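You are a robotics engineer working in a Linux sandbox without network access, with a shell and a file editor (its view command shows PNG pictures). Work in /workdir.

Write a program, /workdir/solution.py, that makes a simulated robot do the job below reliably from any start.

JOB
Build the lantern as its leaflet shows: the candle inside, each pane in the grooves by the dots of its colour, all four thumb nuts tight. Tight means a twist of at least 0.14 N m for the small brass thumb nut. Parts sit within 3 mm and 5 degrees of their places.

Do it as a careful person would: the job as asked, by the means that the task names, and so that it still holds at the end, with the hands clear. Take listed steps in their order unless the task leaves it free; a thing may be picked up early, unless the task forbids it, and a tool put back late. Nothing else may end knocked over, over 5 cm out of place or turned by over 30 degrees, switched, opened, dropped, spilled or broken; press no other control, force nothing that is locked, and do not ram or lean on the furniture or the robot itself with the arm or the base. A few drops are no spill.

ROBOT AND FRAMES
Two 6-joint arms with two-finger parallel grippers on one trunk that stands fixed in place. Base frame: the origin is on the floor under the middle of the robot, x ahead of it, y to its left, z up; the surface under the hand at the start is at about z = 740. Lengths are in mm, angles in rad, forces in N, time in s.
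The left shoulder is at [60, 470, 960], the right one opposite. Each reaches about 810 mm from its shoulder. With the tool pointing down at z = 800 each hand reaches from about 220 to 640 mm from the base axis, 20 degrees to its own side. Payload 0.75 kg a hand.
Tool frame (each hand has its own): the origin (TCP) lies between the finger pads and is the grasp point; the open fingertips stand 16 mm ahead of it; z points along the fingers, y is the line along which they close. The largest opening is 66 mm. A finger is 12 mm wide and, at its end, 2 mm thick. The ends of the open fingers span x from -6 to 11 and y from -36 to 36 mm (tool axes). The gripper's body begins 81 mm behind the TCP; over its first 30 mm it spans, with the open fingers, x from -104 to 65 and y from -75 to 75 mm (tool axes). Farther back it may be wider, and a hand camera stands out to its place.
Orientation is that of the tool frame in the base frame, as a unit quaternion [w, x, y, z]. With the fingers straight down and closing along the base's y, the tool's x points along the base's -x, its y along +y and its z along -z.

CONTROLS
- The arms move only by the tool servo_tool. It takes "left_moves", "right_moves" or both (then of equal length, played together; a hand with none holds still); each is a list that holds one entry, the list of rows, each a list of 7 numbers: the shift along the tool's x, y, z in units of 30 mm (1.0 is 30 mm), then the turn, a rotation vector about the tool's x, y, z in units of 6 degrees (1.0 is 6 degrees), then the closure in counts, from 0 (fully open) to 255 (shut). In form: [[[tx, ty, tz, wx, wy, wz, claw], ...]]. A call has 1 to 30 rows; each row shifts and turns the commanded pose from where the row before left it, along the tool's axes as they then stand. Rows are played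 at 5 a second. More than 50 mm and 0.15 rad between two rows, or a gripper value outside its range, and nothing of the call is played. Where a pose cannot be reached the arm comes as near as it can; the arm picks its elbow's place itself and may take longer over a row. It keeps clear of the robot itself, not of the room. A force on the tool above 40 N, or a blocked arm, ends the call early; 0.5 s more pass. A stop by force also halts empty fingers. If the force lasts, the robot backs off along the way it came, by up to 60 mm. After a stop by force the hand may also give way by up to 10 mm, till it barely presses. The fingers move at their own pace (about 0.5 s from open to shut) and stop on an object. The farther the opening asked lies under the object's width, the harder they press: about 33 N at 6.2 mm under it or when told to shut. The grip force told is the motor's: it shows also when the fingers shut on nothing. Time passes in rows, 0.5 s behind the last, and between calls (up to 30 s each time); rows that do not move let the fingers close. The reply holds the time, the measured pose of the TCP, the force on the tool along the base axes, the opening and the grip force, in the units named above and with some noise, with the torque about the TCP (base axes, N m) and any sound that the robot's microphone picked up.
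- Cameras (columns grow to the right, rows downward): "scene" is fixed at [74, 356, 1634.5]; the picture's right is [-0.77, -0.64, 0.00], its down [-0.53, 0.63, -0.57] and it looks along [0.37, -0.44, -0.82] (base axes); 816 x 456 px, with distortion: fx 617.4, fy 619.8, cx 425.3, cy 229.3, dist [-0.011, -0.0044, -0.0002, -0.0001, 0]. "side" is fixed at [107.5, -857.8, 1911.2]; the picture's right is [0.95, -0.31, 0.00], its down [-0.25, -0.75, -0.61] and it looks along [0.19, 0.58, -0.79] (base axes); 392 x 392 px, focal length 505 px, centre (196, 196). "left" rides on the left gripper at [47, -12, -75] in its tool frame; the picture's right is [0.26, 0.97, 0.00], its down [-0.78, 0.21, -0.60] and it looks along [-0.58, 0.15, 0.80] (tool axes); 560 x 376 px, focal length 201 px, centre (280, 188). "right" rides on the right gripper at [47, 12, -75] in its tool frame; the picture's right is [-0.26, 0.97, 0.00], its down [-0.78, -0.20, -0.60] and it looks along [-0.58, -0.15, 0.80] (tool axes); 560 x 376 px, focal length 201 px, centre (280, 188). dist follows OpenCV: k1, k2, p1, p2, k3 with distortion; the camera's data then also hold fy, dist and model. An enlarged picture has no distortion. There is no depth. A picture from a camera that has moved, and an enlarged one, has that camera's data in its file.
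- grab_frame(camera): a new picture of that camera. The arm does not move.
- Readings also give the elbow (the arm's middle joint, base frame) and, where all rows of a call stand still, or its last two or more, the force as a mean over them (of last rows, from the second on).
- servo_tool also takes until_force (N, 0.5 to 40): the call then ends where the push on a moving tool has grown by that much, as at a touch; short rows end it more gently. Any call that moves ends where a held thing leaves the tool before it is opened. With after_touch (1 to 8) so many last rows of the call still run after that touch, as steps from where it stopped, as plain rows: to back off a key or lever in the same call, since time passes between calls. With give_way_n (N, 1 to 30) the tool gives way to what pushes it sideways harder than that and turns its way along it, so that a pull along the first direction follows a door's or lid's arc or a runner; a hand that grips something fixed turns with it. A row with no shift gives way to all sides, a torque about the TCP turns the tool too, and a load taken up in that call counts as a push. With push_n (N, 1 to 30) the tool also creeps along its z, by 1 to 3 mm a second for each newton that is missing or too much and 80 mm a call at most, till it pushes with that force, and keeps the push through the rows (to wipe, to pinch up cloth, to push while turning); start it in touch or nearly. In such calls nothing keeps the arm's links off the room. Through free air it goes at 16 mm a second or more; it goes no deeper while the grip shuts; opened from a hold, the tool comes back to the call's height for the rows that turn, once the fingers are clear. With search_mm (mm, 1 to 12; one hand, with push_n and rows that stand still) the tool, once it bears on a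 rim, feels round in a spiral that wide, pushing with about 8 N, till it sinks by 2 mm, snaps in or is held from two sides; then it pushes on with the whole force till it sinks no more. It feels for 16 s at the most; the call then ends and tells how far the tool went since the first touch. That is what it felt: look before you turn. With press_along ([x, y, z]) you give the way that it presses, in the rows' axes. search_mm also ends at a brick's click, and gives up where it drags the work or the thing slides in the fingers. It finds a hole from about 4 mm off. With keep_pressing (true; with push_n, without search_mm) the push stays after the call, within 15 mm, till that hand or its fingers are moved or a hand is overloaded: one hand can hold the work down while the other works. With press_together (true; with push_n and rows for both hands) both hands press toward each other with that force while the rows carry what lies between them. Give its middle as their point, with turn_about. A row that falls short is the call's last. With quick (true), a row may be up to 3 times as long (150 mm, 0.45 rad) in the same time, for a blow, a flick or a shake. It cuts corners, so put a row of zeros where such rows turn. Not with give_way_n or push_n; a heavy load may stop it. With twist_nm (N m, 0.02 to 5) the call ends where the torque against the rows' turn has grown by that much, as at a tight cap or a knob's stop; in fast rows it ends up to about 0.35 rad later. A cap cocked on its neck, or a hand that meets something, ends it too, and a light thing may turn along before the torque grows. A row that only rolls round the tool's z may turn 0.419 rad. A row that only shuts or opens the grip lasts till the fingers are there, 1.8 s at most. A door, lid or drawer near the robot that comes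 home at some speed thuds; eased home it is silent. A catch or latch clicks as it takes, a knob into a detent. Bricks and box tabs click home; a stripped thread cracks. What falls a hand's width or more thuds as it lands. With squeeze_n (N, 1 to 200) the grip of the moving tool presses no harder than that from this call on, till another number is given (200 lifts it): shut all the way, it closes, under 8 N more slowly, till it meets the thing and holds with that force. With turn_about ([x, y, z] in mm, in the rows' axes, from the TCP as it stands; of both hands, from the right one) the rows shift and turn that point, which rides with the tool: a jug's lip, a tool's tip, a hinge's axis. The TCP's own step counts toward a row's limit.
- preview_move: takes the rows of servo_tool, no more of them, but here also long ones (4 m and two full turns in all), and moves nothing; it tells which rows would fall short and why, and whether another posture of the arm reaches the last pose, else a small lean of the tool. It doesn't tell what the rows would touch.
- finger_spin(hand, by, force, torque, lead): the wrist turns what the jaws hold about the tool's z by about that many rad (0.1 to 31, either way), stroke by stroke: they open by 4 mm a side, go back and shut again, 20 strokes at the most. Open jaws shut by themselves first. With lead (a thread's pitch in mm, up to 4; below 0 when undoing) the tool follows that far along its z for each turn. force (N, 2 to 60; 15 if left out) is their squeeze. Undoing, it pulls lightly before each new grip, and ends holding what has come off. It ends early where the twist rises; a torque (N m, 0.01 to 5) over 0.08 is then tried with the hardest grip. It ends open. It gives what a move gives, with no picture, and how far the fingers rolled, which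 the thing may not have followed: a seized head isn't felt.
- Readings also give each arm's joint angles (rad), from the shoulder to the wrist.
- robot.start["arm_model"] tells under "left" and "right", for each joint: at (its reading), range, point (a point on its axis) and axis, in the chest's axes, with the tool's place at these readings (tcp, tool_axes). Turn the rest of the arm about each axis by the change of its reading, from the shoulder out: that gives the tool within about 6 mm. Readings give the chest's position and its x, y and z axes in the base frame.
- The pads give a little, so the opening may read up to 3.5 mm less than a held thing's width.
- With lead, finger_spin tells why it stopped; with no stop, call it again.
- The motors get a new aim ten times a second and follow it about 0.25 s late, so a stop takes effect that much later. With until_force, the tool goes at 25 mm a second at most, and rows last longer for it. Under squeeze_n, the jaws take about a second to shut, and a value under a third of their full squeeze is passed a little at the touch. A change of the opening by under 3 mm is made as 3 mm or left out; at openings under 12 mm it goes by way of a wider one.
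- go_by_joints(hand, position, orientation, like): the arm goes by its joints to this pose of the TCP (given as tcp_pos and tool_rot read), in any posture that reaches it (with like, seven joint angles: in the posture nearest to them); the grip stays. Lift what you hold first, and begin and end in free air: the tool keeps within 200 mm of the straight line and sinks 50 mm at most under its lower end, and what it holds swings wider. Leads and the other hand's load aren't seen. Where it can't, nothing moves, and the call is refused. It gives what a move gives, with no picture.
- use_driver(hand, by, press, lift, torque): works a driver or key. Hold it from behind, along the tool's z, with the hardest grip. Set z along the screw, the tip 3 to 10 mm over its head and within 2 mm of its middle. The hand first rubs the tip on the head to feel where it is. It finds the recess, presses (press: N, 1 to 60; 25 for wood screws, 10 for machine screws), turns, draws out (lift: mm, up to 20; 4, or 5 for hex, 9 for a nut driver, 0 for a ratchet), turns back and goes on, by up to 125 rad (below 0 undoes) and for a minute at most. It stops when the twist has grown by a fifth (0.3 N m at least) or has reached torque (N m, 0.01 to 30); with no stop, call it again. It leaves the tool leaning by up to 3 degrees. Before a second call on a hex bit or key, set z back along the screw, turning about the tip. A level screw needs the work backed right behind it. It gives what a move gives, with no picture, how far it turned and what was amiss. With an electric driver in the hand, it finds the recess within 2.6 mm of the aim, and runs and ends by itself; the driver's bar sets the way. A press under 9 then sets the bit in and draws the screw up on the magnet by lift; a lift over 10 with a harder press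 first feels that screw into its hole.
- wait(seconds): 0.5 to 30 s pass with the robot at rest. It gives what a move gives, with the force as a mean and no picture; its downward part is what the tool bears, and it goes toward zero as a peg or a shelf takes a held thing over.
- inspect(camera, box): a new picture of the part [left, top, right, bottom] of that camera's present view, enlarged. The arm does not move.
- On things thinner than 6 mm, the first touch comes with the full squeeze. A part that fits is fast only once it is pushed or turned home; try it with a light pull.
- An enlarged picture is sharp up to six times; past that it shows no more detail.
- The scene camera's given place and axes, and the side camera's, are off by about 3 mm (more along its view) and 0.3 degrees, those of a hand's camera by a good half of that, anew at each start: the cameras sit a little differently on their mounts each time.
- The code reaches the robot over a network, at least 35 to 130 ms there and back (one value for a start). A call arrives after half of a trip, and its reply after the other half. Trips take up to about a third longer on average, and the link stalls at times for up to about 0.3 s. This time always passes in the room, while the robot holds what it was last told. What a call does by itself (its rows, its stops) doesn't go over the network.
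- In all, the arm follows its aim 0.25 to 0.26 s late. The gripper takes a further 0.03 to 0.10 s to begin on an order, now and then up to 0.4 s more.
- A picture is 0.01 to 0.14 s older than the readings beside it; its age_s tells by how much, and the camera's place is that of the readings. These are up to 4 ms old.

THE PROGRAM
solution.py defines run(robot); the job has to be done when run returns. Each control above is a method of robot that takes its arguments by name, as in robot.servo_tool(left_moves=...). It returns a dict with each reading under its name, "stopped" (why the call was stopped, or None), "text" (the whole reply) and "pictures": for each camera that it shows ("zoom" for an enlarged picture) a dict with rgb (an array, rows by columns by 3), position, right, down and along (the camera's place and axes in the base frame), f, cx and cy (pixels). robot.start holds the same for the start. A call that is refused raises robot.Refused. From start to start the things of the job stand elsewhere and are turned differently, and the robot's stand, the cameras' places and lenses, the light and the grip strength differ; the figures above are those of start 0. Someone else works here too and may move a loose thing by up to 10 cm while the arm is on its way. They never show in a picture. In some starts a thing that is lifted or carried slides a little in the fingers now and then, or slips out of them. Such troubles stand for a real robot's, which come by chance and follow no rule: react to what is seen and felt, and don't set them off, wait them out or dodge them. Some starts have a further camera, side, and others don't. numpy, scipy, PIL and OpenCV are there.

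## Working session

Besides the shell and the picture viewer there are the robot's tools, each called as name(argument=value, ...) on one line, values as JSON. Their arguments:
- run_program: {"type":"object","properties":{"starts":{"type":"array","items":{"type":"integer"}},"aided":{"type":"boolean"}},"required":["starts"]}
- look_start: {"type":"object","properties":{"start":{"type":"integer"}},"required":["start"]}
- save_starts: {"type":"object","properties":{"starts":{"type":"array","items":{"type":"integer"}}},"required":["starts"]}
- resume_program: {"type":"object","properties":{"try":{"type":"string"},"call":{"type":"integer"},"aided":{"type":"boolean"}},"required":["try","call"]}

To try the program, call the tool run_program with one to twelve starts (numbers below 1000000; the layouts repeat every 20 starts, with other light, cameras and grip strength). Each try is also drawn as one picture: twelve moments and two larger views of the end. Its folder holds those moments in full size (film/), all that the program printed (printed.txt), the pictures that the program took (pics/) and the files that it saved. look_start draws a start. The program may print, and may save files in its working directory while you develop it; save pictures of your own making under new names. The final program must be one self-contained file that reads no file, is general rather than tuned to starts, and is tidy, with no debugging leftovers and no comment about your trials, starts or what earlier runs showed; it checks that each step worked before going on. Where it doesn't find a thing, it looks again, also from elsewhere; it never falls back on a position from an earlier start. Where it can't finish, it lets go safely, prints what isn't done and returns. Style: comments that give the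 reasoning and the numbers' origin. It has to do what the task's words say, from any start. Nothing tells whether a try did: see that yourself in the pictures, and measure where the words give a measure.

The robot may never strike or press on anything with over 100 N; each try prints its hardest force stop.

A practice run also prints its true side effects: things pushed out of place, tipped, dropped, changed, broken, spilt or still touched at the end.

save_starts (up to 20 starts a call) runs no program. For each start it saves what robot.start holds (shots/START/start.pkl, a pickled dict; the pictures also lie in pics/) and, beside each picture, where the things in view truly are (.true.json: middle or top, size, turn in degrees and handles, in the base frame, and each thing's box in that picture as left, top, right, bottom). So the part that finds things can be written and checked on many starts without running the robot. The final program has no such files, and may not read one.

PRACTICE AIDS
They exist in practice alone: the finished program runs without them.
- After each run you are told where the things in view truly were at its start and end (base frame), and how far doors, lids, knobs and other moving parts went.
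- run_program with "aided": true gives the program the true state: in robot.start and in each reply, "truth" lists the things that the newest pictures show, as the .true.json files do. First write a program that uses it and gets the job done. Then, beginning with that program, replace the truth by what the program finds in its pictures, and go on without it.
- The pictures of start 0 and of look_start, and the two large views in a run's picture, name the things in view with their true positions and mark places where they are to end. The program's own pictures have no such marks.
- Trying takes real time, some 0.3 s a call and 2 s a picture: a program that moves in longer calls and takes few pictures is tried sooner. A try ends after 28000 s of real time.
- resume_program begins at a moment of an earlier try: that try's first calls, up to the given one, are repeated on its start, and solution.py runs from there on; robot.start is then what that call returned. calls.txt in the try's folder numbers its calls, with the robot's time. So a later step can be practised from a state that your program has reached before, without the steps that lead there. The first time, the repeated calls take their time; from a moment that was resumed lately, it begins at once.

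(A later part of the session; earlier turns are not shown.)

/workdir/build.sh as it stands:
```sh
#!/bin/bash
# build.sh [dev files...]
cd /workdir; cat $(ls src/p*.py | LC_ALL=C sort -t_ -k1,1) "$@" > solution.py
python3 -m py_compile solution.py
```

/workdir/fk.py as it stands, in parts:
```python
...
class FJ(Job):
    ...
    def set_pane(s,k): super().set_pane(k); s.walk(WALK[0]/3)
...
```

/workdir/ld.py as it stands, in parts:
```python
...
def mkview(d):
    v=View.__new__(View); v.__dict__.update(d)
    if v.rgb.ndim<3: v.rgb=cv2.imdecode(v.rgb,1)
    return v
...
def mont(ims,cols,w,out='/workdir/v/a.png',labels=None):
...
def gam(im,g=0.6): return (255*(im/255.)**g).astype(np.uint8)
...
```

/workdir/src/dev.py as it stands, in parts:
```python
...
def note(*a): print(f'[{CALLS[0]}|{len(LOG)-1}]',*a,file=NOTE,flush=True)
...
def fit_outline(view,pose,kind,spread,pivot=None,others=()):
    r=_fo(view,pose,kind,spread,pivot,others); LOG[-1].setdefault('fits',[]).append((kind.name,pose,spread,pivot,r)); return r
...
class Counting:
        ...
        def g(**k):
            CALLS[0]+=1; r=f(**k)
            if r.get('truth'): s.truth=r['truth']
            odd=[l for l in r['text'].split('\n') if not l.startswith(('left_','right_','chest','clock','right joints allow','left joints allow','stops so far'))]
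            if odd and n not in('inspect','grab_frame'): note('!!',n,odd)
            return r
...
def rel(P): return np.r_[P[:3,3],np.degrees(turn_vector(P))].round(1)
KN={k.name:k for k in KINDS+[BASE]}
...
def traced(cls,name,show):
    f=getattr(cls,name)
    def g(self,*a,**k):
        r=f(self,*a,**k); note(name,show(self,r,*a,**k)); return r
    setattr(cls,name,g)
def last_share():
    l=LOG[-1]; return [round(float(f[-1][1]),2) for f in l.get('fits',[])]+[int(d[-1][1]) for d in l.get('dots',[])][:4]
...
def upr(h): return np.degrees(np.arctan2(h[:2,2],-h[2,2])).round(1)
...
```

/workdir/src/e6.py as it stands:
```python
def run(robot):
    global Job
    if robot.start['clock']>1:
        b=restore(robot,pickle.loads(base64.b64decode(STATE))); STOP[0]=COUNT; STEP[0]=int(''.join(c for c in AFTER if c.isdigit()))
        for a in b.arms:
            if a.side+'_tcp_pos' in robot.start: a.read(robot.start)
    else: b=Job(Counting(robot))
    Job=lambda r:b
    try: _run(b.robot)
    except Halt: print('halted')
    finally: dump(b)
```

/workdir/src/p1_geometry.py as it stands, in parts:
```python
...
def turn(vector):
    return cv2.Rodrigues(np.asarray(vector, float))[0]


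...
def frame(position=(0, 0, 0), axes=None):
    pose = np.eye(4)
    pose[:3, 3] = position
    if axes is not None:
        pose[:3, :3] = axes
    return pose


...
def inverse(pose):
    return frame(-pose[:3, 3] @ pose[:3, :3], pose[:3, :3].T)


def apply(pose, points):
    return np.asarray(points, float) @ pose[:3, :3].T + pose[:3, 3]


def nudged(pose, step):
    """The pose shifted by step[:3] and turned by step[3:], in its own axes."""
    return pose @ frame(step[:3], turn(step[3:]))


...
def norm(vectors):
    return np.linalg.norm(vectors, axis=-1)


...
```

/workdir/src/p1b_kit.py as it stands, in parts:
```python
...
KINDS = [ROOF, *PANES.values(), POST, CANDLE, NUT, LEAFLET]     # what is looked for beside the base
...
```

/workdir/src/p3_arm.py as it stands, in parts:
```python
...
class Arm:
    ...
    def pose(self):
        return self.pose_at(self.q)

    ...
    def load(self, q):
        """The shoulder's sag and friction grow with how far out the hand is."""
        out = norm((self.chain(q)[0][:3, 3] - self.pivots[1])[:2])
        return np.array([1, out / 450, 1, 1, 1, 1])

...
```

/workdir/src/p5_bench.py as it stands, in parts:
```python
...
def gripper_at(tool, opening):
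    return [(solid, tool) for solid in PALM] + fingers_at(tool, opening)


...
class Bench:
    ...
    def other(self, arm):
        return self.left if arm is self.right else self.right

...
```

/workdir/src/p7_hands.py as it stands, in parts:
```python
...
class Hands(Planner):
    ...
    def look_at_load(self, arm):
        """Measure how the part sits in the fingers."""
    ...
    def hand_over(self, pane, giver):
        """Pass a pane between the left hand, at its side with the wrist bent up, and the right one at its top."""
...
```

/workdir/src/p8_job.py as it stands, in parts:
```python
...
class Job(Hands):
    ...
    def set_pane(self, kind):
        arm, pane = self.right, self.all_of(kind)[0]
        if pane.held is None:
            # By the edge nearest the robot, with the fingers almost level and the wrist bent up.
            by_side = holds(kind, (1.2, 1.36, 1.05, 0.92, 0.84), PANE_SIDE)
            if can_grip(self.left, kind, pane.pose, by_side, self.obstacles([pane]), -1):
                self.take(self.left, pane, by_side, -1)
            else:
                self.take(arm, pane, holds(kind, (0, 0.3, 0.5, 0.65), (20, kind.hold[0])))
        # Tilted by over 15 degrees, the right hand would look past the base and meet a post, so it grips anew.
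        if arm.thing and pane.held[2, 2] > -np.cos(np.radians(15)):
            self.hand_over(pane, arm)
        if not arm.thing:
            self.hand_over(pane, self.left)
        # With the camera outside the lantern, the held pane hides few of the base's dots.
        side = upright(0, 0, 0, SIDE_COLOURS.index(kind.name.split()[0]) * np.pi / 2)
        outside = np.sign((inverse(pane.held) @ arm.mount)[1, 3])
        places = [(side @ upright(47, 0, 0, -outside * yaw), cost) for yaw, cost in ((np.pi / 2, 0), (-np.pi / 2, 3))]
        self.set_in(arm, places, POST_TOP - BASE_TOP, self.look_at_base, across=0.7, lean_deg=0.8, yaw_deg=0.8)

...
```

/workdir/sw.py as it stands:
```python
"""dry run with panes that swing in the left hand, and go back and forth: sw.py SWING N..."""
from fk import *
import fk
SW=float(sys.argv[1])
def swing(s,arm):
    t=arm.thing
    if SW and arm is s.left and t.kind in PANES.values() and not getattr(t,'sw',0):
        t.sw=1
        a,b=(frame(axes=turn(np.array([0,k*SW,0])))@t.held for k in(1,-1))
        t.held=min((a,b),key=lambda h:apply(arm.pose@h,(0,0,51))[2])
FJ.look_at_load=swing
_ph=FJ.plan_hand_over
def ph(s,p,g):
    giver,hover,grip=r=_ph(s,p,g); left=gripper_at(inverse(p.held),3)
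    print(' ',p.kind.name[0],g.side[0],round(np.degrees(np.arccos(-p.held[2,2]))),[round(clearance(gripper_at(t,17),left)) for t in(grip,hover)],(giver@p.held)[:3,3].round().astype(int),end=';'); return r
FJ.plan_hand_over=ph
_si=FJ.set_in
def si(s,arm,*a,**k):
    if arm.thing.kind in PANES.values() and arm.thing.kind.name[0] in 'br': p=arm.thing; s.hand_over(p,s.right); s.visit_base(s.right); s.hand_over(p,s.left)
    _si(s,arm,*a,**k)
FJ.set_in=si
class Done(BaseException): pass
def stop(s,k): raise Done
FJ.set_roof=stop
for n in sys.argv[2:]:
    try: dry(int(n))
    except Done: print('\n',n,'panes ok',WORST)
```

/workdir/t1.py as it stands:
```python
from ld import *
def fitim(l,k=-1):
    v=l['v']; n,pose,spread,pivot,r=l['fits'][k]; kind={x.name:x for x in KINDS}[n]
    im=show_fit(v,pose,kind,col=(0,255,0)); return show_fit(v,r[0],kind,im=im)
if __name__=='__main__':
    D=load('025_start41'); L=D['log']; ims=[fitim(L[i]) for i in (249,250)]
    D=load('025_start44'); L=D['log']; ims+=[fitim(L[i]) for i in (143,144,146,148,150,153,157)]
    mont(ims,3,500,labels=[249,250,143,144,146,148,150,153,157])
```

```bash
cd /workdir && sed -i 's/holds(kind, (0, 0.3, 0.5, 0.65), (20, kind.hold\[0\]))/holds(kind, (0, 0.3, 0.5, 0.65), (-15, kind.hold[0]))/' src/p8_job.py && sed -i 's/np.arccos(-p.held\[2,2\])/np.arccos(min(1,-p.held[2,2]))/' sw.py && (timeout 550 python3 sw.py 0 16 2 4 6 10 12 > /tmp/a.txt 2>&1 &) ; timeout 550 python3 sw.py 0.95 16 3 5 19 14 > /tmp/b.txt 2>&1; sleep 30; cat /tmp/a.txt /tmp/b.txt
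```

```text
  g l 123 [14, 35] [454  65 861];  b r 29 [17, 40] [471  27 806];  b l 132 [14, 35] [456 -60 920];  b r 0 [14, 40] [425 -52 797];  b l 78 [14, 40] [425 -52 797];  y l 123 [14, 35] [457  65 812];  r l 123 [14, 35] [459  24 812];  r r 0 [14, 40] [425 -52 797];  r l 78 [14, 40] [425 -52 797];
 16 panes ok {}
  g l 115 [16, 35] [447 -33 852];  b l 115 [16, 35] [447 -33 852];  b r 0 [14, 40] [438  46 801];  b l 78 [14, 40] [438  46 801];  y l 107 [17, 38] [439   6 851];  r l 103 [16, 40] [379  49 801];  r r 0 [14, 40] [438  46 801];  r l 78 [14, 40] [438  46 801];
 3 panes ok {}
  g l 123 [14, 35] [410 -75 911];  b l 123 [14, 35] [410 -75 911];  b r 0 [14, 40] [438  46 801];  b l 78 [14, 40] [438  46 801];  y l 123 [14, 35] [410 -75 911];  r l 123 [14, 35] [427  25 812];  r r 0 [14, 40] [438  46 801];  r l 78 [14, 40] [438  46 801];
 5 panes ok {}
  g l 123 [14, 35] [351 -72 911];  b l 123 [14, 35] [491 -60 861];  b r 0 [14, 40] [438  46 801];  b l 78 [14, 40] [438  46 801];  y l 123 [14, 35] [491 -60 861];  r l 123 [14, 35] [361  68 812];  r r 0 [14, 40] [438  46 801];  r l 78 [14, 40] [438  46 801];
 19 panes ok {}
  g l 123 [14, 35] [441 -75 911];  b l 123 [14, 35] [441 -75 911];  b r 0 [14, 40] [438  46 801];  b l 78 [14, 40] [438  46 801];  y l 123 [14, 35] [441 -75 911];  r l 123 [14, 35] [459  24 812];  r r 0 [14, 40] [438  46 801];  r l 78 [14, 40] [438  46 801];
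 14 panes ok {}
```

```bash
cd /workdir && sleep 30; cat /tmp/a.txt; cat > src/e12.py <<'E'
# dev: emulate a swung pane (the left hand takes it back with another tilt than it thinks); stop before the roof
traced(Hands,'look_at_face',lambda s,r,p:f'{r} {last_share()} lean {upr(p.held)} at {apply(inverse(p.held),(0,0,0)).round(1)}')
traced(Hands,'look_at_offer',lambda s,r,a,p,g:f'{a.side} {last_share()} off {rel(inverse(s.other(a).pose@p.held)@p.pose)}')
_si=Hands.set_in
def si(s,arm,*a,**k):
    p=arm.thing; c=p.kind.name.split()[0]
    if c in('green','red','yellow') and not getattr(p,'tried',0):
        p.tried=1; g=globals(); h=g['holds']; tilt={'green':2.15,'red':1.8,'yellow':1.36}[c]
        g['holds']=lambda kind,t,at:h(kind,[tilt],at)
        try: s.hand_over(p,s.right)
        finally: g['holds']=h
        note('SWUNG true lean',upr(p.held)); p.held=frame(axes=turn(np.array([0,1.36-tilt,0])))@p.held if abs(upr(frame(axes=turn(np.array([0,1.36-tilt,0])))@p.held)[0]+78)<8 else frame(axes=turn(np.array([0,tilt-1.36,0])))@p.held
        note('believed',upr(p.held)); s.look_at_load(s.left); return s.set_pane(p.kind)
    _si(s,arm,*a,**k)
Hands.set_in=si
def halt(s,k): raise Halt
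Job.set_roof=halt
E
./build.sh src/dev.py src/e6.py src/e12.py
```

```text
  g l 69 [15, 18] [422 -54 797];  b r 29 [17, 40] [471  27 806];  b l 78 [14, 40] [425 -52 797];  b r 0 [14, 40] [425 -52 797];  b l 78 [14, 40] [425 -52 797];  y l 69 [15, 18] [422 -54 797];  r l 69 [15, 18] [422 -54 797];  r r 0 [14, 40] [425 -52 797];  r l 78 [14, 40] [425 -52 797];
 16 panes ok {}
  g l 69 [15, 18] [306  29 797];  b l 69 [15, 18] [306  29 797];  b r 0 [14, 40] [309  30 797];  b l 78 [14, 40] [309  30 797];  y l 60 [16, 16] [306  29 797];  r l 69 [15, 18] [306  29 797];  r r 0 [14, 40] [309  30 797];  r l 78 [14, 40] [309  30 797];
 2 panes ok {}
  g l 69 [15, 18] [438  46 801];  b l 69 [14, 18] [438  46 801];  b r 0 [14, 40] [438  46 801];  b l 78 [14, 40] [438  46 801];  y l 69 [15, 18] [438  46 801];  r l 69 [15, 18] [438  46 801];  r r 0 [14, 40] [438  46 801];  r l 78 [14, 40] [438  46 801];
 4 panes ok {}
  g l 69 [15, 18] [306  29 797];  b l 69 [15, 18] [306  29 797];  b r 0 [14, 40] [306 -11 797];  b l 78 [14, 40] [306 -11 797];  y l 60 [16, 16] [306  29 797];  r l 60 [16, 16] [306  29 797];  r r 0 [14, 40] [309  30 797];  r l 78 [14, 40] [309  30 797];
 6 panes ok {}
  g l 69 [15, 18] [346  89 801];  b l 69 [15, 18] [438  46 801];  b r 0 [14, 40] [438  46 801];  b l 78 [14, 40] [438  46 801];  y l 60 [16, 15] [336  29 797];  r l 60 [16, 15] [336  29 797];  r r 0 [14, 40] [438  46 801];  r l 78 [14, 40] [438  46 801];
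 10 panes ok {}
  g l 69 [15, 18] [344  47 801];  b l 60 [16, 15] [336  29 797];  b r 0 [14, 40] [439   6 801];  b l 78 [14, 40] [439   6 801];  y l 69 [15, 18] [346  89 801];  r l 69 [15, 18] [438  46 801];  r r 0 [14, 40] [438  46 801];  r l 78 [14, 40] [438  46 801];
 12 panes ok {}
```

run_program(starts=[56,36,63,49,65], aided=true)

```text
start 56: the program ran to its end; ended at 941 s after 615 calls; force stops 0; side effects: none; picture: runs/040_start56/film.png
truly, at the start (base frame, mm): weighted lantern base middle [476.0, -162.0, 812.0], turned -94.0 degrees; grooved post middle [597.0, -267.0, 800.0], turned -90.0 degrees; grooved post middle [597.0, -319.0, 800.0], turned -90.0 degrees; grooved post middle [597.0, -371.0, 800.0], turned -90.0 degrees; grooved post middle [597.0, -423.0, 800.0], turned -90.0 degrees; red pane middle [538.0, 69.0, 798.0], turned 8.0 degrees; yellow pane middle [531.0, 118.0, 798.0], turned 8.0 degrees; blue pane middle [553.0, -30.0, 798.0], turned 8.0 degrees; green pane middle [546.0, 19.0, 798.0], turned 8.0 degrees; battery candle middle [411.0, 26.0, 761.0], turned -134.0 degrees; lantern roof middle [459.0, -516.0, 759.0], turned -10.0 degrees; small brass thumb nut middle [525.0, -344.0, 748.0], turned 104.0 degrees; small brass thumb nut middle [422.0, -331.0, 748.0], turned 15.0 degrees; small brass thumb nut middle [585.0, -165.0, 748.0], turned 73.0 degrees; small brass thumb nut middle [465.0, -288.0, 748.0], turned 127.0 degrees; small teal petal middle [384.0, 589.0, 745.0], turned -92.0 degrees
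truly, at the end (base frame, mm): weighted lantern base middle [443.0, -192.0, 812.0], turned -91.0 degrees; grooved post middle [396.0, -238.0, 812.0], turned -92.0 degrees; grooved post middle [398.0, -143.0, 812.0], turned -91.0 degrees; grooved post middle [489.0, -240.0, 812.0], turned 176.0 degrees; grooved post middle [492.0, -146.0, 812.0], turned -178.0 degrees; red pane middle [398.0, -190.0, 814.0], turned 88.0 degrees; yellow pane middle [442.0, -238.0, 814.0], turned 179.0 degrees; blue pane middle [491.0, -193.0, 814.0], turned 89.0 degrees; green pane middle [445.0, -145.0, 814.0], turned -2.0 degrees; battery candle middle [444.0, -191.0, 779.0], turned -131.0 degrees; lantern roof middle [459.0, -516.0, 759.0], turned -10.0 degrees; small brass thumb nut middle [525.0, -344.0, 748.0], turned 104.0 degrees; small brass thumb nut middle [422.0, -331.0, 748.0], turned 15.0 degrees; small brass thumb nut middle [432.0, -393.0, 748.0], turned -16.0 degrees; small brass thumb nut middle [512.0, -408.0, 748.0], turned 38.0 degrees; pane holder middle [542.0, 44.0, 753.0], turned -82.0 degrees
halted

start 36: the program ran to its end; ended at 1142 s after 740 calls; force stops 0; side effects: none; picture: runs/040_start36/film.png
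truly, at the start (base frame, mm): weighted lantern base middle [476.0, -162.0, 812.0], turned -94.0 degrees; grooved post middle [597.0, -267.0, 800.0], turned -90.0 degrees; grooved post middle [597.0, -319.0, 800.0], turned -90.0 degrees; grooved post middle [597.0, -371.0, 800.0], turned -90.0 degrees; grooved post middle [597.0, -423.0, 800.0], turned -90.0 degrees; red pane middle [538.0, 69.0, 798.0], turned 8.0 degrees; yellow pane middle [531.0, 118.0, 798.0], turned 8.0 degrees; blue pane middle [553.0, -30.0, 798.0], turned 8.0 degrees; green pane middle [546.0, 19.0, 798.0], turned 8.0 degrees; battery candle middle [411.0, 26.0, 761.0], turned -134.0 degrees; lantern roof middle [459.0, -516.0, 759.0], turned -10.0 degrees; small brass thumb nut middle [525.0, -344.0, 748.0], turned 104.0 degrees; small brass thumb nut middle [422.0, -331.0, 748.0], turned 15.0 degrees; small brass thumb nut middle [585.0, -165.0, 748.0], turned 73.0 degrees; small brass thumb nut middle [465.0, -288.0, 748.0], turned 127.0 degrees; small teal petal middle [384.0, 589.0, 745.0], turned -92.0 degrees
truly, at the end (base frame, mm): weighted lantern base middle [435.0, -201.0, 812.0], turned -99.0 degrees; grooved post middle [381.0, -239.0, 812.0], turned -99.0 degrees; grooved post middle [397.0, -147.0, 812.0], turned 171.0 degrees; grooved post middle [474.0, -255.0, 812.0], turned 169.0 degrees; grooved post middle [490.0, -162.0, 812.0], turned 170.0 degrees; red pane middle [429.0, -55.0, 792.0], turned 2.0 degrees; yellow pane middle [428.0, -247.0, 814.0], turned 170.0 degrees; blue pane middle [483.0, -208.0, 814.0], turned 81.0 degrees; green pane middle [444.0, -154.0, 814.0], turned -10.0 degrees; battery candle middle [436.0, -201.0, 779.0], turned 168.0 degrees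; lantern roof middle [459.0, -516.0, 759.0], turned -10.0 degrees; small brass thumb nut middle [525.0, -344.0, 748.0], turned 104.0 degrees; small brass thumb nut middle [422.0, -331.0, 748.0], turned 15.0 degrees; small brass thumb nut middle [434.0, -393.0, 748.0], turned -16.0 degrees; small brass thumb nut middle [514.0, -407.0, 748.0], turned 37.0 degrees; red rosette middle [465.0, 405.0, 745.0], turned -90.0 degrees
Trouble: the candle isn't at [412.  24.] any more
Trouble: the base's dots don't show
Trouble: the fingers shut to 0 mm on the red pane
Trouble: the fingers shut to 0 mm on the red pane
Trouble: the left hand doesn't see the red pane held out to it
Trouble: the left hand doesn't see the red pane held out to it
Trouble: the left hand doesn't see the red pane held out to it
Trouble: the fingers shut to 0 mm on the red pane
Not done: red pane, roof, nut.

start 63: the program ran to its end; ended at 1038 s after 649 calls; force stops 0; side effects: none; picture: runs/040_start63/film.png
truly, at the start (base frame, mm): weighted lantern base middle [451.0, 57.0, 812.0], turned -87.0 degrees; grooved post middle [495.0, -187.0, 800.0], turned -90.0 degrees; grooved post middle [495.0, -239.0, 800.0], turned -90.0 degrees; grooved post middle [495.0, -291.0, 800.0], turned -90.0 degrees; grooved post middle [495.0, -343.0, 800.0], turned -90.0 degrees; red pane middle [388.0, 306.0, 798.0], turned -5.0 degrees; yellow pane middle [393.0, 356.0, 798.0], turned -5.0 degrees; blue pane middle [379.0, 207.0, 798.0], turned -5.0 degrees; green pane middle [384.0, 256.0, 798.0], turned -5.0 degrees; battery candle middle [332.0, 139.0, 761.0], turned -103.0 degrees; lantern roof middle [361.0, -348.0, 759.0], turned -64.0 degrees; small brass thumb nut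 middle [320.0, -35.0, 748.0], turned -38.0 degrees; small brass thumb nut middle [375.0, -220.0, 748.0], turned 83.0 degrees; small brass thumb nut middle [508.0, -124.0, 748.0], turned -59.0 degrees; small brass thumb nut middle [387.0, -80.0, 748.0], turned 14.0 degrees; pane holder middle [386.0, 281.0, 753.0], turned -95.0 degrees
truly, at the end (base frame, mm): weighted lantern base middle [344.0, -95.0, 812.0], turned -88.0 degrees; grooved post middle [299.0, -143.0, 812.0], turned 1.0 degrees; grooved post middle [393.0, -140.0, 812.0], turned -179.0 degrees; grooved post middle [296.0, -49.0, 812.0], turned -87.0 degrees; grooved post middle [390.0, -47.0, 812.0], turned -87.0 degrees; red pane middle [298.0, -95.0, 814.0], turned 92.0 degrees; yellow pane middle [347.0, -141.0, 814.0], turned -178.0 degrees; blue pane middle [392.0, -93.0, 814.0], turned -89.0 degrees; green pane middle [343.0, -47.0, 814.0], turned 1.0 degrees; battery candle middle [345.0, -94.0, 779.0], turned -34.0 degrees; lantern roof middle [361.0, -348.0, 759.0], turned -64.0 degrees; small brass thumb nut middle [471.0, -401.0, 748.0], turned -16.0 degrees; small brass thumb nut middle [375.0, -220.0, 748.0], turned 83.0 degrees; small brass thumb nut middle [310.0, -224.0, 748.0], turned -126.0 degrees; small brass thumb nut middle [310.0, -270.0, 748.0], turned -76.0 degrees; pane holder middle [386.0, 281.0, 753.0], turned -95.0 degrees
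Trouble: the candle isn't at [333.  34.] any more
halted

start 49: the program ran to its end; ended at 905 s after 576 calls; force stops 0; side effects: none; picture: runs/040_start49/film.png
truly, at the start (base frame, mm): weighted lantern base middle [455.0, -91.0, 812.0], turned -87.0 degrees; grooved post middle [482.0, -233.0, 800.0], turned -89.0 degrees; grooved post middle [483.0, -285.0, 800.0], turned -89.0 degrees; grooved post middle [484.0, -337.0, 800.0], turned -89.0 degrees; grooved post middle [485.0, -389.0, 800.0], turned -89.0 degrees; red pane middle [446.0, 273.0, 798.0], turned 18.0 degrees; yellow pane middle [431.0, 320.0, 798.0], turned 18.0 degrees; blue pane middle [477.0, 178.0, 798.0], turned 18.0 degrees; green pane middle [462.0, 225.0, 798.0], turned 18.0 degrees; battery candle middle [335.0, 25.0, 761.0], turned 75.0 degrees; lantern roof middle [354.0, -342.0, 759.0], turned -16.0 degrees; small brass thumb nut middle [397.0, 40.0, 748.0], turned 39.0 degrees; small brass thumb nut middle [337.0, -172.0, 748.0], turned 23.0 degrees; small brass thumb nut middle [353.0, -119.0, 748.0], turned -53.0 degrees; small brass thumb nut middle [425.0, -217.0, 748.0], turned -171.0 degrees; post holder middle [484.0, -311.0, 753.0], turned -89.0 degrees
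truly, at the end (base frame, mm): weighted lantern base middle [380.0, -90.0, 812.0], turned -46.0 degrees; grooved post middle [379.0, -156.0, 812.0], turned -48.0 degrees; grooved post middle [314.0, -88.0, 812.0], turned -133.0 degrees; grooved post middle [447.0, -90.0, 812.0], turned -136.0 degrees; grooved post middle [381.0, -23.0, 812.0], turned -133.0 degrees; red pane middle [347.0, -121.0, 814.0], turned 134.0 degrees; yellow pane middle [414.0, -123.0, 814.0], turned 44.0 degrees; blue pane middle [415.0, -57.0, 814.0], turned -46.0 degrees; green pane middle [347.0, -55.0, 814.0], turned 44.0 degrees; battery candle middle [380.0, -89.0, 779.0], turned 29.0 degrees; lantern roof middle [354.0, -342.0, 759.0], turned -16.0 degrees; small brass thumb nut middle [397.0, 40.0, 748.0], turned 39.0 degrees; small brass thumb nut middle [301.0, -219.0, 748.0], turned 0.0 degrees; small brass thumb nut middle [339.0, 106.0, 748.0], turned 35.0 degrees; small brass thumb nut middle [415.0, -253.0, 748.0], turned 143.0 degrees; post holder middle [484.0, -311.0, 753.0], turned -89.0 degrees
halted

start 65: the program ran to its end; ended at 860 s after 583 calls; force stops 0; side effects: none; picture: runs/040_start65/film.png
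truly, at the start (base frame, mm): weighted lantern base middle [456.0, -96.0, 812.0], turned 19.0 degrees; grooved post middle [532.0, -356.0, 800.0], turned -86.0 degrees; grooved post middle [536.0, -408.0, 800.0], turned -86.0 degrees; grooved post middle [540.0, -460.0, 800.0], turned -86.0 degrees; grooved post middle [544.0, -512.0, 800.0], turned -86.0 degrees; red pane middle [492.0, 174.0, 798.0], turned 12.0 degrees; yellow pane middle [481.0, 223.0, 798.0], turned 12.0 degrees; blue pane middle [513.0, 76.0, 798.0], turned 12.0 degrees; green pane middle [503.0, 125.0, 798.0], turned 12.0 degrees; battery candle middle [385.0, 40.0, 761.0], turned 106.0 degrees; lantern roof middle [397.0, -457.0, 759.0], turned -85.0 degrees; small brass thumb nut middle [368.0, -288.0, 748.0], turned -172.0 degrees; small brass thumb nut middle [525.0, -233.0, 748.0], turned 176.0 degrees; small brass thumb nut middle [478.0, -230.0, 748.0], turned 169.0 degrees; small brass thumb nut middle [569.0, -269.0, 748.0], turned 93.0 degrees; pane holder middle [497.0, 149.0, 753.0], turned -78.0 degrees
truly, at the end (base frame, mm): weighted lantern base middle [399.0, -136.0, 812.0], turned -8.0 degrees; grooved post middle [439.0, -189.0, 812.0], turned -100.0 degrees; grooved post middle [452.0, -96.0, 812.0], turned -95.0 degrees; grooved post middle [359.0, -83.0, 812.0], turned 86.0 degrees; grooved post middle [346.0, -175.0, 812.0], turned -7.0 degrees; red pane middle [392.0, -181.0, 814.0], turned 172.0 degrees; yellow pane middle [446.0, -141.0, 814.0], turned -98.0 degrees; blue pane middle [406.0, -89.0, 814.0], turned -9.0 degrees; green pane middle [353.0, -129.0, 814.0], turned 82.0 degrees; battery candle middle [399.0, -135.0, 779.0], turned 122.0 degrees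; lantern roof middle [397.0, -457.0, 759.0], turned -85.0 degrees; small brass thumb nut middle [368.0, -288.0, 748.0], turned -172.0 degrees; small brass thumb nut middle [525.0, -233.0, 748.0], turned 176.0 degrees; small brass thumb nut middle [409.0, -335.0, 748.0], turned -168.0 degrees; small brass thumb nut middle [569.0, -269.0, 748.0], turned 93.0 degrees; pane holder middle [497.0, 149.0, 753.0], turned -78.0 degrees
halted
```

```bash
cd /workdir && for s in 56 63 49 65; do echo == $s; grep -h "look_at_face\|SWUNG\|look_at_offer\|TROUBLE" runs/040_start$s/note.txt | cut -c1-150; done | cut -d' ' -f2- | awk '/look_at_offer/{printf "   offer %s %s %s %s %s %s %s %s %s\n",$2,$3,$5,$6,$7,$8,$9,$10,$11; next}{print}' | grep -v "offer right \[0.[89]"; echo; sed -n '/checkpoint [0-9]*yellow/,$p' runs/040_start36/note.txt | cut -c1-190 | head -50
```

```text
56
   offer right [0.69] [-1.2 -0.2 -0.8 -0.3 0.1 -0.2] 
   offer left [0.93] [-1.3 0.2 2.4 -0.2 -0.9 0.1] 
SWUNG true lean [-123.9 -179.3]
look_at_face True [0.23, 0.26, 0.28, 0.15, 0.18, 0.27, 0.95, 0.96, 0.95] lean [-124. -180.] at [-33.5   0.   71.5]
   offer left [0.92] [ 0.7 0.2 -2.8 -0. -0.1 0.4]
   offer left [0.84] [ 0.2 0. 0.9 -0. -0.1 -0.4]
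SWUNG true lean [-76.6  -0.8]
   offer right [0.6] [-2.5 -0.4 -0.2 0.2 -0.6 -0.6] 
   offer left [0.92] [ 0. -0.1 -0. -0.6 0. 0.
SWUNG true lean [-105.9  178.4]
   offer right [0.71] [-1.8 -0.9 4.5 -0. 0.1 -0.8] 
63
TROUBLE 4candle Trouble("the candle isn't at [333.  34.] any more") advance set_candle take_small take look_again
look_at_face True [0.28, 0.27, 0.26, 0.23, 0.2, 0.36, 0.88, 0.94, 0.93] lean [-109.9 -180. ] at [44.4  0.  80. ]
   offer left [0.96] [-0.1 -0.1 -0.3 -0.1 0.2 -0.1] 
SWUNG true lean [-123.8  179.8]
look_at_face True [0.27, 0.25, 0.29, 0.21, 0.27, 0.29, 0.94, 0.93, 0.94] lean [-123.5 -180. ] at [32.1  0.  75.9]
   offer left [0.91] [ 0.2 1.1 -1.4 0.4 0. 0.1]
SWUNG true lean [-78.6   0.3]
look_at_face True [0.24, 0.21, 0.96, 0.97, 0.97, 0.97, 0.97, 0.22, 0.2] lean [-53.2  -0. ] at [32.7  0.  73. ]
   offer left [0.89] [-0.4 0.8 -0.9 0.3 0. -0.1] 
SWUNG true lean [-103.9  179.5]
look_at_face True [0.35, 0.1, 0.18, 0.21, 0.97, 0.96, 0.96, 0.98, 0.66] lean [-103.4  180. ] at [31.6 -0.  72.7]
49
   offer left [0.9] [ 0.6 -0.9 -1.7 0.1 -0.6 -0.1]
SWUNG true lean [-124.  -179.6]
look_at_face True [0.38, 0.28, 0.26, 0.25, 0.12, 0.19, 0.85, 0.86, 0.86] lean [-124.1  180. ] at [-32.7  -0.   75.4]
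   offer left [0.83] [ 0.3 0.2 -0.1 -0.2 -0.1 0.1]
SWUNG true lean [-77.8   0.6]
   offer left [0.92] [-0.3 -0.6 1. -0.1 -0.2 -0.2] 
SWUNG true lean [-104.  -179.7]
65
look_at_face True [0.2, 0.18, 0.26, 0.14, 0.34, 0.88, 0.89, 0.89, 0.56] lean [-99.7 180. ] at [-39.    0.   79.5]
   offer left [0.91] [-2.5 0.1 3.4 0.1 -0.1 -0.1] 
SWUNG true lean [-125.  -179.9]
look_at_face True [0.36, 0.36, 0.39, 0.22, 0.21, 0.34, 0.97, 0.94, 0.98] lean [-124.9  180. ] at [-31.1   0.   73.8]
look_at_face True [0.3, 0.24, 1.0, 1.0, 1.0, 0.99, 1.0, 0.27, 0.18] lean [-68.3  -0. ] at [-32.   -0.   74.4]
   offer right [0.79] [ 1.1 0.5 0.5 0.4 -1.5 -0.1]
   offer left [0.78] [-1.5 0.1 -1.9 -0. 0.1 -0.5] 
SWUNG true lean [-78.  -1.]
   offer right [0.75] [ 1.4 0.6 0.3 0.2 -0.2 0.1]
   offer right [0.58] [-2.3 -0.7 0.5 -0.2 -0.1 -0. ]
   offer left [0.93] [-0.2 -0.2 0.8 -0. -0.1 0. ]
SWUNG true lean [-104.2  179.9]
   offer right [0.49] [-3.4 0.2 -1.3 -1.8 0.7 -0.3] 

[522|163] == checkpoint 15yellow clock 806.4
[527|164] look_again red pane [537.3  65.4] moved 1.7 [0.8]
[528|164] trim [ 0.3 -2.2  0.1 -0.2 -0.3  0.1] -> [ 0.4 -1.1  0.9 -0.1 -0.4  0.4] 1 True
[530|164] trim [ 2.4 -0.1 -0.4 -0.4 -0.1  0.2] -> [ 1.   0.  -0.9  0.2 -0.1  0.1] 1 True
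[533|165] look_at_load red pane at [-30.1  -0.4  26. ] foot [56.2  0.  60.7] lean [-68.1  -0.6] w 1.8 [0.73]
[533|165] plan_hand_over left[421.9 -54.1 797.    0.    0.  -36.3] [ 10.   0. 139.   0. 180.   0.] [ 10.   0.  93.   0. 180.   0.]
[535|166] look_at_load red pane at [-31.1  -0.2  27.4] foot [55.2  0.1 61.9] lean [-68.2  -0.4] w 1.8 [0.87]
[538|167] look_at_offer right [0.49] off [-2.2 -0.4 -0.  -0.1  0.  -0.1]
[538|167] trim [ 0.7  0.8  0.  -0.2 -0.1 -0.3] -> [ 0.7  0.8  0.  -0.2 -0.1 -0.3] 0 True
[539|167] trim [ 0.2 -0.4  0.7 -0.1 -0.1  0.1] -> [ 0.2 -0.4  0.7 -0.1 -0.1  0.1] 0 True
[543|168] look_at_load red pane at [ 9.9 -0.  -0.5] foot [10.   0.7 92.5] lean [-0.1 -0.5] w 1.8 [0.62, 0.86]
[544|168] plan_hand_over right[440.5 -34.2 801.3  15.   -3.7 -56.4] [-77.8   0.   63.5   0.   76.9   0. ] [-33.    0.   74.    0.   76.9   0. ]
[546|169] look_at_load red pane at [ 9.8 -0.1 -1.7] foot [10.   0.5 91.3] lean [-0.1 -0.4] w 1.8 [0.8, 0.71, 0.76]
[549|170] look_at_offer left [0.79] off [-1.5 -0.6  5.5 -0.5 -0.2 -0. ]
[549|170] trim [-0.4 -0.3 -0.1 -0.5  0.8  0.1] -> [-0.4 -0.3 -0.1 -0.5  0.8  0.1] 0 True
[552|170] trim [ 0.7 -2.5 -1.9  0.4  0.2 -0. ] -> [-0.1 -0.3  0.  -0.3 -0.2 -0.1] 2 True
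[556|171] look_at_load red pane at [-9.5 -0.2 38.2] foot [81.1  0.1 17.5] lean [-102.9 -179.1] w 1.8 [0.92]
[556|171] SWUNG true lean [-102.9 -179.1]
[556|171] believed [-77.7  -0.9]
[557|172] look_at_load red pane at [-19.8  -1.4  40.8] foot [73.1  1.4 45.4] lean [-87.2 -30.9] w 1.8 [0.86]
[558|172] plan_hand_over left[424.6 -51.6 797.    0.    0.  -57.5] [ 10.   0. 139.   0. 180.   0.] [ 10.   0.  93.   0. 180.   0.]
[560|173] look_at_load red pane at [-16.1  -1.6  45.8] foot [76.8  0.5 43.2] lean [ -91.6 -141.1] w 1.8 [0.85]
[560|173] plan_hand_over left[428.  -50.2 797.    0.    0.  -78.7] [ 10.   0. 139.   0. 180.   0.] [ 10.   0.  93.   0. 180.   0.]
[562|174] look_at_load red pane at [-10.4   0.2  52.5] foot [81.9  1.  40.7] lean [ -97.3 -176.2] w 1.8 [0.9]
[562|174] plan_hand_over left[428.  -50.2 797.    0.    0.  -78.7] [ 10.   0. 139.   0. 180.   0.] [ 10.   0.  93.   0. 180.   0.]
[564|175] look_at_load red pane at [-9.3  0.4 54.3] foot [82.7  1.  40.4] lean [ -98.6 -177.3] w 1.8 [0.9]
[567|176] look_at_offer right [0.54] off [-3.1 -0.1 -0.3 -0.9  0.   0. ]
[567|176] trim [-0.2 -0.   0.  -0.   1.   0. ] -> [-0.2 -0.   0.  -0.   1.   0. ] 0 True
[573|176] trim [-1.5  0.2 -1.8 -0.2  0.6 -0.5] -> [ 0.7 -0.3  0.4 -0.2  0.2 -0.3] 5 True
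[577|177] look_at_load red pane at [12.1  0.2  2.7] foot [17.6 -1.8 95.6] lean [-3.4  1.2] w 1.8 [0.58, 0.54, 0.59]
[581|178] look_at_base [ 442.3 -196.4  762.3   -0.    -0.1  -90. ] [57, 28, 0, 0]
[582|179] look_at_load red pane at [11.6  0.2  4.3] foot [18.2  0.8 97.1] lean [-4.  -0.4] w 1.8 [0.76, 0.79, 0.76]
[585|179] trim [-1.1  3.3 -6.4  1.3 -2.3 -0.1] -> [ 0.5  0.3  1.7 -0.1 -0.8 -0.3] 3 True
[586|180] look_at_base [ 442.1 -196.1  762.1   -0.    -0.1  -90. ] [55, 26, 0, 0]
[587|181] look_at_load red pane at [11.9  0.   4.6] foot [17.8  0.7 97.4] lean [-3.6 -0.4] w 1.8 [0.69, 0.7, 0.69]
[594|181] trim [-0.  -6.8 -5.5 -0.8  0.6 -0.5] -> [-0.5  0.3  0.4 -0.2  0.5  0.1] 6 True
[595|182] look_at_base [ 442.1 -196.4  762.1   -0.    -0.   -90.2] [48, 26, 0, 0]
[596|183] look_at_load red pane at [ 7.7 -0.2  4.6] foot [26.6 -1.3 95.7] lean [-11.7   0.7] w 2.0 [0.6, 0.68, 0.63]
[610|183] trim [-2.5  9.6 -0.4  8.   1.5 -0.4] -> [-0.2  0.3 -0.2  0.6  0.9  0.1] 14 False
[611|184] look_at_base [ 441.9 -196.7  761.6    0.1    0.1  -90.7] [34, 9, 0, 0]
[612|185] look_at_load red pane at [ 6.6 -0.2  5.9] foot [26.5 -2.6 96.7] lean [-12.4   1.5] w 2.0 [0.66, 0.62, 0.63]
[614|185] trim [-2.4  0.4  0.6  1.4  1.6 -1. ] -> [-0.4  0.3 -0.8  0.3  0.3  0.2] 2 True
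[614|185] height_over 110.8 off [  0.6  -1.4 110.8  -1.   -0.2  -0.2] F [5.6, 0.4, -1.2]
[615|185] height_over 100.6 off [ -0.7  -0.7 100.6  -0.2   0.6  -0.1] F [-2.6, -3.6, 8.2]
[617|186] look_at_base [ 439.9 -198.6  762.1    0.    -0.1  -92.8] [37, 1, 0, 0]
[618|187] look_at_load red pane at [ 6.2 -0.3  6.1] foot [26.8 -2.3 96.8] lean [-12.8   1.3] w 2.0 [0.64, 0.58, 0.59]
[620|187] trim [-2.8  3.2 -4.4  1.5 -0.7 -1.3] -> [0.6 0.2 0.2 0.1 0.2 0.1] 2 True
[621|188] look_at_base [ 438.7 -199.6  762.7    0.3   -0.5  -94. ] [32, 1, 0, 0]
[622|189] look_at_load red pane at [ 5.6 -0.5  7. ] foot [27.5 -3.2 97.4] lean [-13.6   1.7] w 2.0 [0.62, 0.57, 0.6]
[625|189] trim [-1.6  1.2  1.8  0.8  0.1 -1.4] -> [-0.6  0.2 -1.1  0.6 -0.   0.3] 3 True
```

```bash
cd /workdir && sed -n '/checkpoint [0-9]*yellow/,$p' runs/040_start36/note.txt | cut -c1-190 | sed -n '51,130p' | grep -v trim; cat > t4.py <<'E'
from t1 import *
D=load('040_start36'); L=D['log']
ims=[];lab=[]
for i in (172,175,176,177,179,181,183,185,189):
    l=L[i]
    if l.get('fits'):
        k=int(np.argmax([f[-1][1] for f in l['fits']]))
        ims.append(fitim(l,k)); lab.append(f"{i} {l['v'].side} {l['fits'][k][-1][1]:.2f}")
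    else: ims.append(gam(l['v'].rgb)); lab.append(f"{i} {[int(d[-1][1]) for d in l.get('dots',[])][:8]}")
mont(ims,3,560,labels=lab)
E
python3 t4.py
```

```text
[625|189] height_over 111.0 off [  0.3  -1.3 111.   -0.6   0.1  -0.3] F [-3.5, -1.5, -0.1]
[626|189] height_over 99.4 off [-1.6  0.2 99.4  0.5  1.1 -0.2] F [-5.6, -5.1, 4.8]
[628|190] look_at_base [ 435.5 -202.8  762.6   -0.    -0.3  -97.9] [35, 2, 0, 0]
[629|191] look_at_load red pane at [ 5.2 -0.4  6.7] foot [24.6 -2.  97.6] lean [-12.1   1. ] w 2.0 [0.68, 0.63, 0.62]
[634|192] look_at_base [ 434.9 -202.9  762.     0.1   -0.1  -98.4] [36, 21, 0, 0]
[635|193] look_at_load red pane at [ 5.8 -0.5  6.4] foot [27.3 -2.8 96.8] lean [-13.4   1.4] w 2.0 [0.61, 0.63, 0.63]
[640|194] look_at_base [ 433.8 -203.9  762.7    0.    -0.2  -99.7] [33, 2, 0, 0]
[641|195] look_at_load red pane at [-7.7 -0.3 15.7] foot [36.5 -1.7 97.5] lean [-28.4   1. ] w 2.0 [0.58, 0.6, 0.67]
[646|196] TROUBLE 16red Trouble("the base's dots don't show") advance set_pane si set_pane si set_in enter aim look_at_base
[650|197] look_at_base [ 434.  -203.7  761.9    0.1   -0.1  -99.7] [48, 22, 0, 0]
[650|197] plan_hand_over right[477.7 -15.  797.6 -31.2 -15.8 104.8] [  78.    -0.    83.6 -140.     0.   113.2] [  33.    -0.    74.  -140.     0.   113.2]
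[652|198] look_at_load red pane at [-8.4 -0.5 36.3] foot [ 36.2  -1.3 117.9] lean [-28.6   0.5] w 1.8 [0.52, 0.61, 0.63]
[655|199] look_at_offer left [0.51] off [-0.1  5.3  1.6  0.7  0.   0.1]
[661|199] TROUBLE 18red Trouble('the fingers shut to 0 mm on the red pane') advance set_pane hand_over close_on
[665|199] plan_hand_over right[465.1 -29.5 822.1 -30.2   0.9 108.2] [  78.    -0.    83.6 -140.     0.   113.2] [  33.    -0.    74.  -140.     0.   113.2]
[667|200] look_at_load red pane at [-8.5 -0.7 37.6] foot [ 36.7  -1.3 118.9] lean [-29.1   0.5] w 1.8 [0.6, 0.64, 0.6]
[670|201] look_at_offer left [0.51] off [-0.3  1.9  2.7 -0.1  0.   2. ]
[677|201] TROUBLE 19recover Trouble('the fingers shut to 0 mm on the red pane') recover hand_over close_on
[683|202] look_at_base [ 434.  -203.7  761.9    0.    -0.1  -99.7] [48, 25, 0, 0]
[683|202] plan_hand_over right[452.8 -33.2 818.4 -22.5   5.9  88.8] [  78.    -0.    83.6 -140.     0.   113.2] [  33.    -0.    74.  -140.     0.   113.2]
[685|203] look_at_load red pane at [-6.6 -0.7 42.8] foot [ 36.3  -1.5 125.4] lean [-27.4   0.6] w 1.8 [0.64, 0.61, 0.61]
[688|204] TROUBLE 21red Trouble("the left hand doesn't see the red pane held out to it") advance set_pane hand_over look_at_offer
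[692|204] plan_hand_over right[466.5 -28.1 815.  -29.1   0.1 108.5] [  78.    -0.    83.6 -140.     0.   113.2] [  33.    -0.    74.  -140.     0.   113.2]
[694|205] look_at_load red pane at [-5.9 -0.8 43.7] foot [ 36.3  -1.4 126.6] lean [-27.    0.4] w 1.8 [0.63, 0.64, 0.64]
[697|206] TROUBLE 22recover Trouble("the left hand doesn't see the red pane held out to it") recover hand_over look_at_offer
[703|207] look_at_base [ 433.9 -203.9  762.4    0.    -0.1  -99.7] [47, 28, 0, 0]
[703|207] plan_hand_over right[466.7 -27.9 813.8 -28.5  -0.1 108.6] [  78.    -0.    83.6 -140.     0.   113.2] [  33.    -0.    74.  -140.     0.   113.2]
[705|208] look_at_load red pane at [-6.1 -1.  43.8] foot [ 35.3  -1.5 127.1] lean [-26.5   0.3] w 1.8 [0.64, 0.59, 0.62]
[708|209] TROUBLE 24red Trouble("the left hand doesn't see the red pane held out to it") advance set_pane hand_over look_at_offer
[712|209] plan_hand_over right[466.3 -26.8 813.4 -28.   -0.3 108.6] [  78.    -0.    83.6 -140.     0.   113.2] [  33.    -0.    74.  -140.     0.   113.2]
[714|210] look_at_load red pane at [-6.1 -0.9 44. ] foot [ 35.5  -1.5 127.2] lean [-26.5   0.4] w 1.8 [0.66, 0.65, 0.63]
[717|211] look_at_offer left [0.46] off [-1.   3.7  0.2  0.  -0.   0. ]
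[724|211] TROUBLE 25recover Trouble('the fingers shut to 0 mm on the red pane') recover hand_over close_on
[730|212] look_at_load red pane at [-5.4 -0.8 44.4] foot [ 36.1  -1.4 127.6] lean [-26.5   0.4] w 1.8 [0.63, 0.65, 0.59]
[731|212] height_over 2.9 off [0.6 0.2 2.9 0.  0.2 0.4] F [-0.8, -0.1, 3.4]
[732|212] height_over 0.5 off [0.2 0.9 0.5 0.1 0.1 0. ] F [1.8, 1.5, 4.8]
[733|212] height_over -4.4 off [ 1.3 -0.6 -4.4 -0.1 -0.  -0.2] F [-1.7, -2.4, 2.7]
[734|212] height_over -5.1 off [ 1.5  0.6 -5.1  0.1 -0.  -0.2] F [4.5, 7.1, 1.0]
[735|212] height_over -8.1 off [ 1.1  0.3 -8.1 -0.1 -0.2 -0.1] F [2.2, 3.0, 4.1]
[739|213] look_again red pane [428.  -58.5] moved 1.5 [0.68]
```

View /workdir/v/a.png

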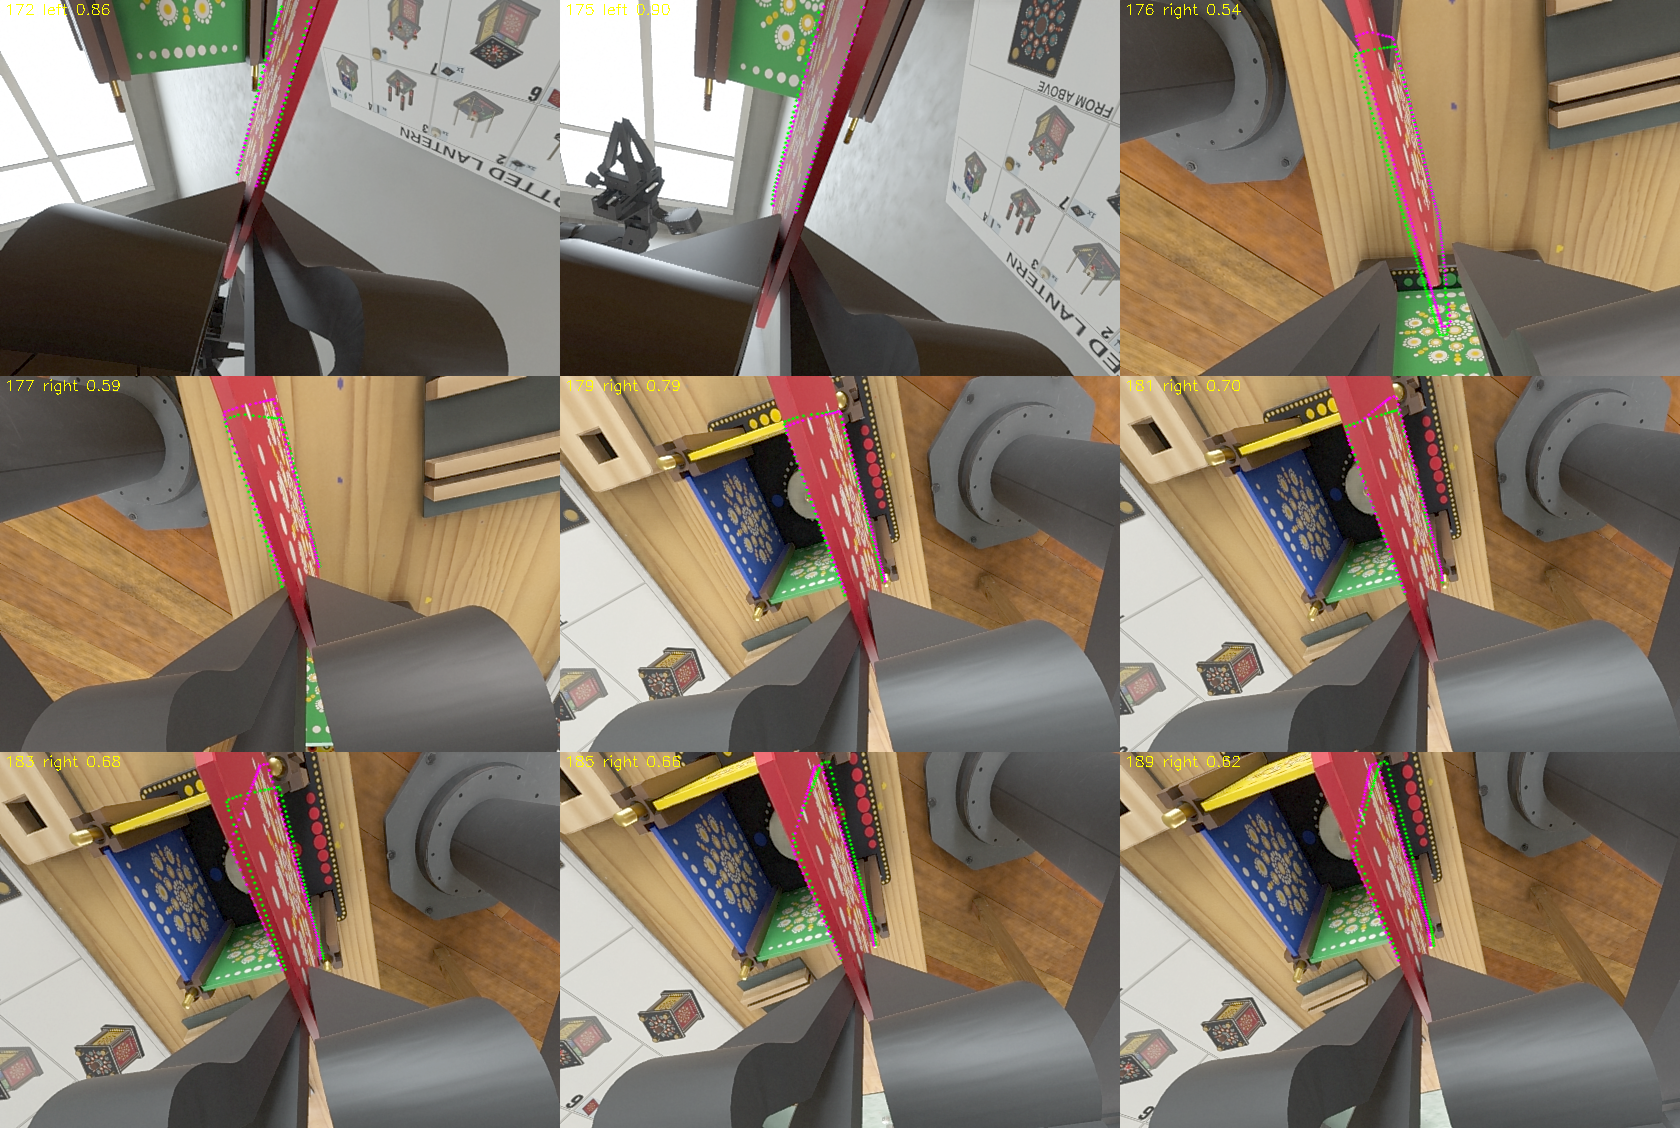

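```bash
cd /workdir && cat > t4.py <<'E'
from ld import *
import time
rng=np.random.default_rng(1); KN={k.name:k for k in KINDS}
cases=[]
for run in sorted(glob.glob('runs/040_*')+glob.glob('runs/039_*')):
    L=pickle.load(open(run+'/log.pkl','rb'))['log']
    for i,l in enumerate(L):
        f=l.get('fits',[])
        if len(f)==9 and f[0][2][0]==6: cases.append((run[5:],i,mkview(l['view']),KN[f[0][0]],f[0][3],max((x[4] for x in f),key=lambda r:r[1])))
print(len(cases))
cases=cases[int(sys.argv[1])::2]
for spread,swings in(((6,1.5,6,.012,.12,.012),np.arange(-4,5)*.25),((12,1.5,12,.012,.12,.012),np.arange(-4,5)*.25),((12,1.5,12,.012,.15,.012),np.arange(-3,4)*.3)):
    rng=np.random.default_rng(1); out=[]; t=time.time()
    for run,i,v,kind,tool,(P,sh) in cases:
        held=inverse(tool)@P
        for k in range(2):
            a=rng.uniform(0,6.28); bad=frame((25*np.cos(a),0,25*np.sin(a)),turn(np.array([0,rng.uniform(-.95,.95),0])))@held
            pose,share=max((fit_outline(v,nudged(tool,(0,0,0,0,s,0))@bad,kind,spread,tool,gripper_at(tool,2)) for s in swings),key=lambda f:f[1])
            out.append((round(float(norm(apply(pose,kind.shape)-apply(P,kind.shape)).max()),1),round(float(share),2)))
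    print(spread,len(swings),f'{(time.time()-t)/len(out):.1f}s',[o for o in out if o[0]>3],np.median(out,axis=0),len(out),flush=True)
E
(timeout 570 python3 t4.py 0 > /tmp/a.txt 2>&1 &); timeout 570 python3 t4.py 1; sleep 20; cat /tmp/a.txt
```

```text
19
(6, 1.5, 6, 0.012, 0.12, 0.012) 9 1.1s [(188.0, 0.67), (20.1, 0.62), (183.8, 0.62), (4.9, 0.62), (11.7, 0.55), (9.9, 0.55), (12.6, 0.65), (10.8, 0.63), (121.4, 0.6), (6.3, 0.5), (25.0, 0.56), (11.1, 0.62)] [10.35  0.62] 18
(12, 1.5, 12, 0.012, 0.12, 0.012) 9 1.0s [(4.1, 0.92)] [0.1  0.94] 18
(12, 1.5, 12, 0.012, 0.15, 0.012) 7 0.8s [] [0.1  0.94] 18
19
(6, 1.5, 6, 0.012, 0.12, 0.012) 9 1.1s [(187.4, 0.55), (25.2, 0.61), (185.2, 0.72), (6.1, 0.59), (10.5, 0.73), (3.5, 0.86), (13.0, 0.48), (12.9, 0.49), (147.2, 0.45), (11.7, 0.75), (21.3, 0.46), (21.3, 0.47), (14.5, 0.52)] [11.1   0.72] 20
(12, 1.5, 12, 0.012, 0.12, 0.012) 9 1.0s [(3.2, 0.6)] [0.4  0.91] 20
(12, 1.5, 12, 0.012, 0.15, 0.012) 7 0.8s [] [0.4  0.92] 20
```

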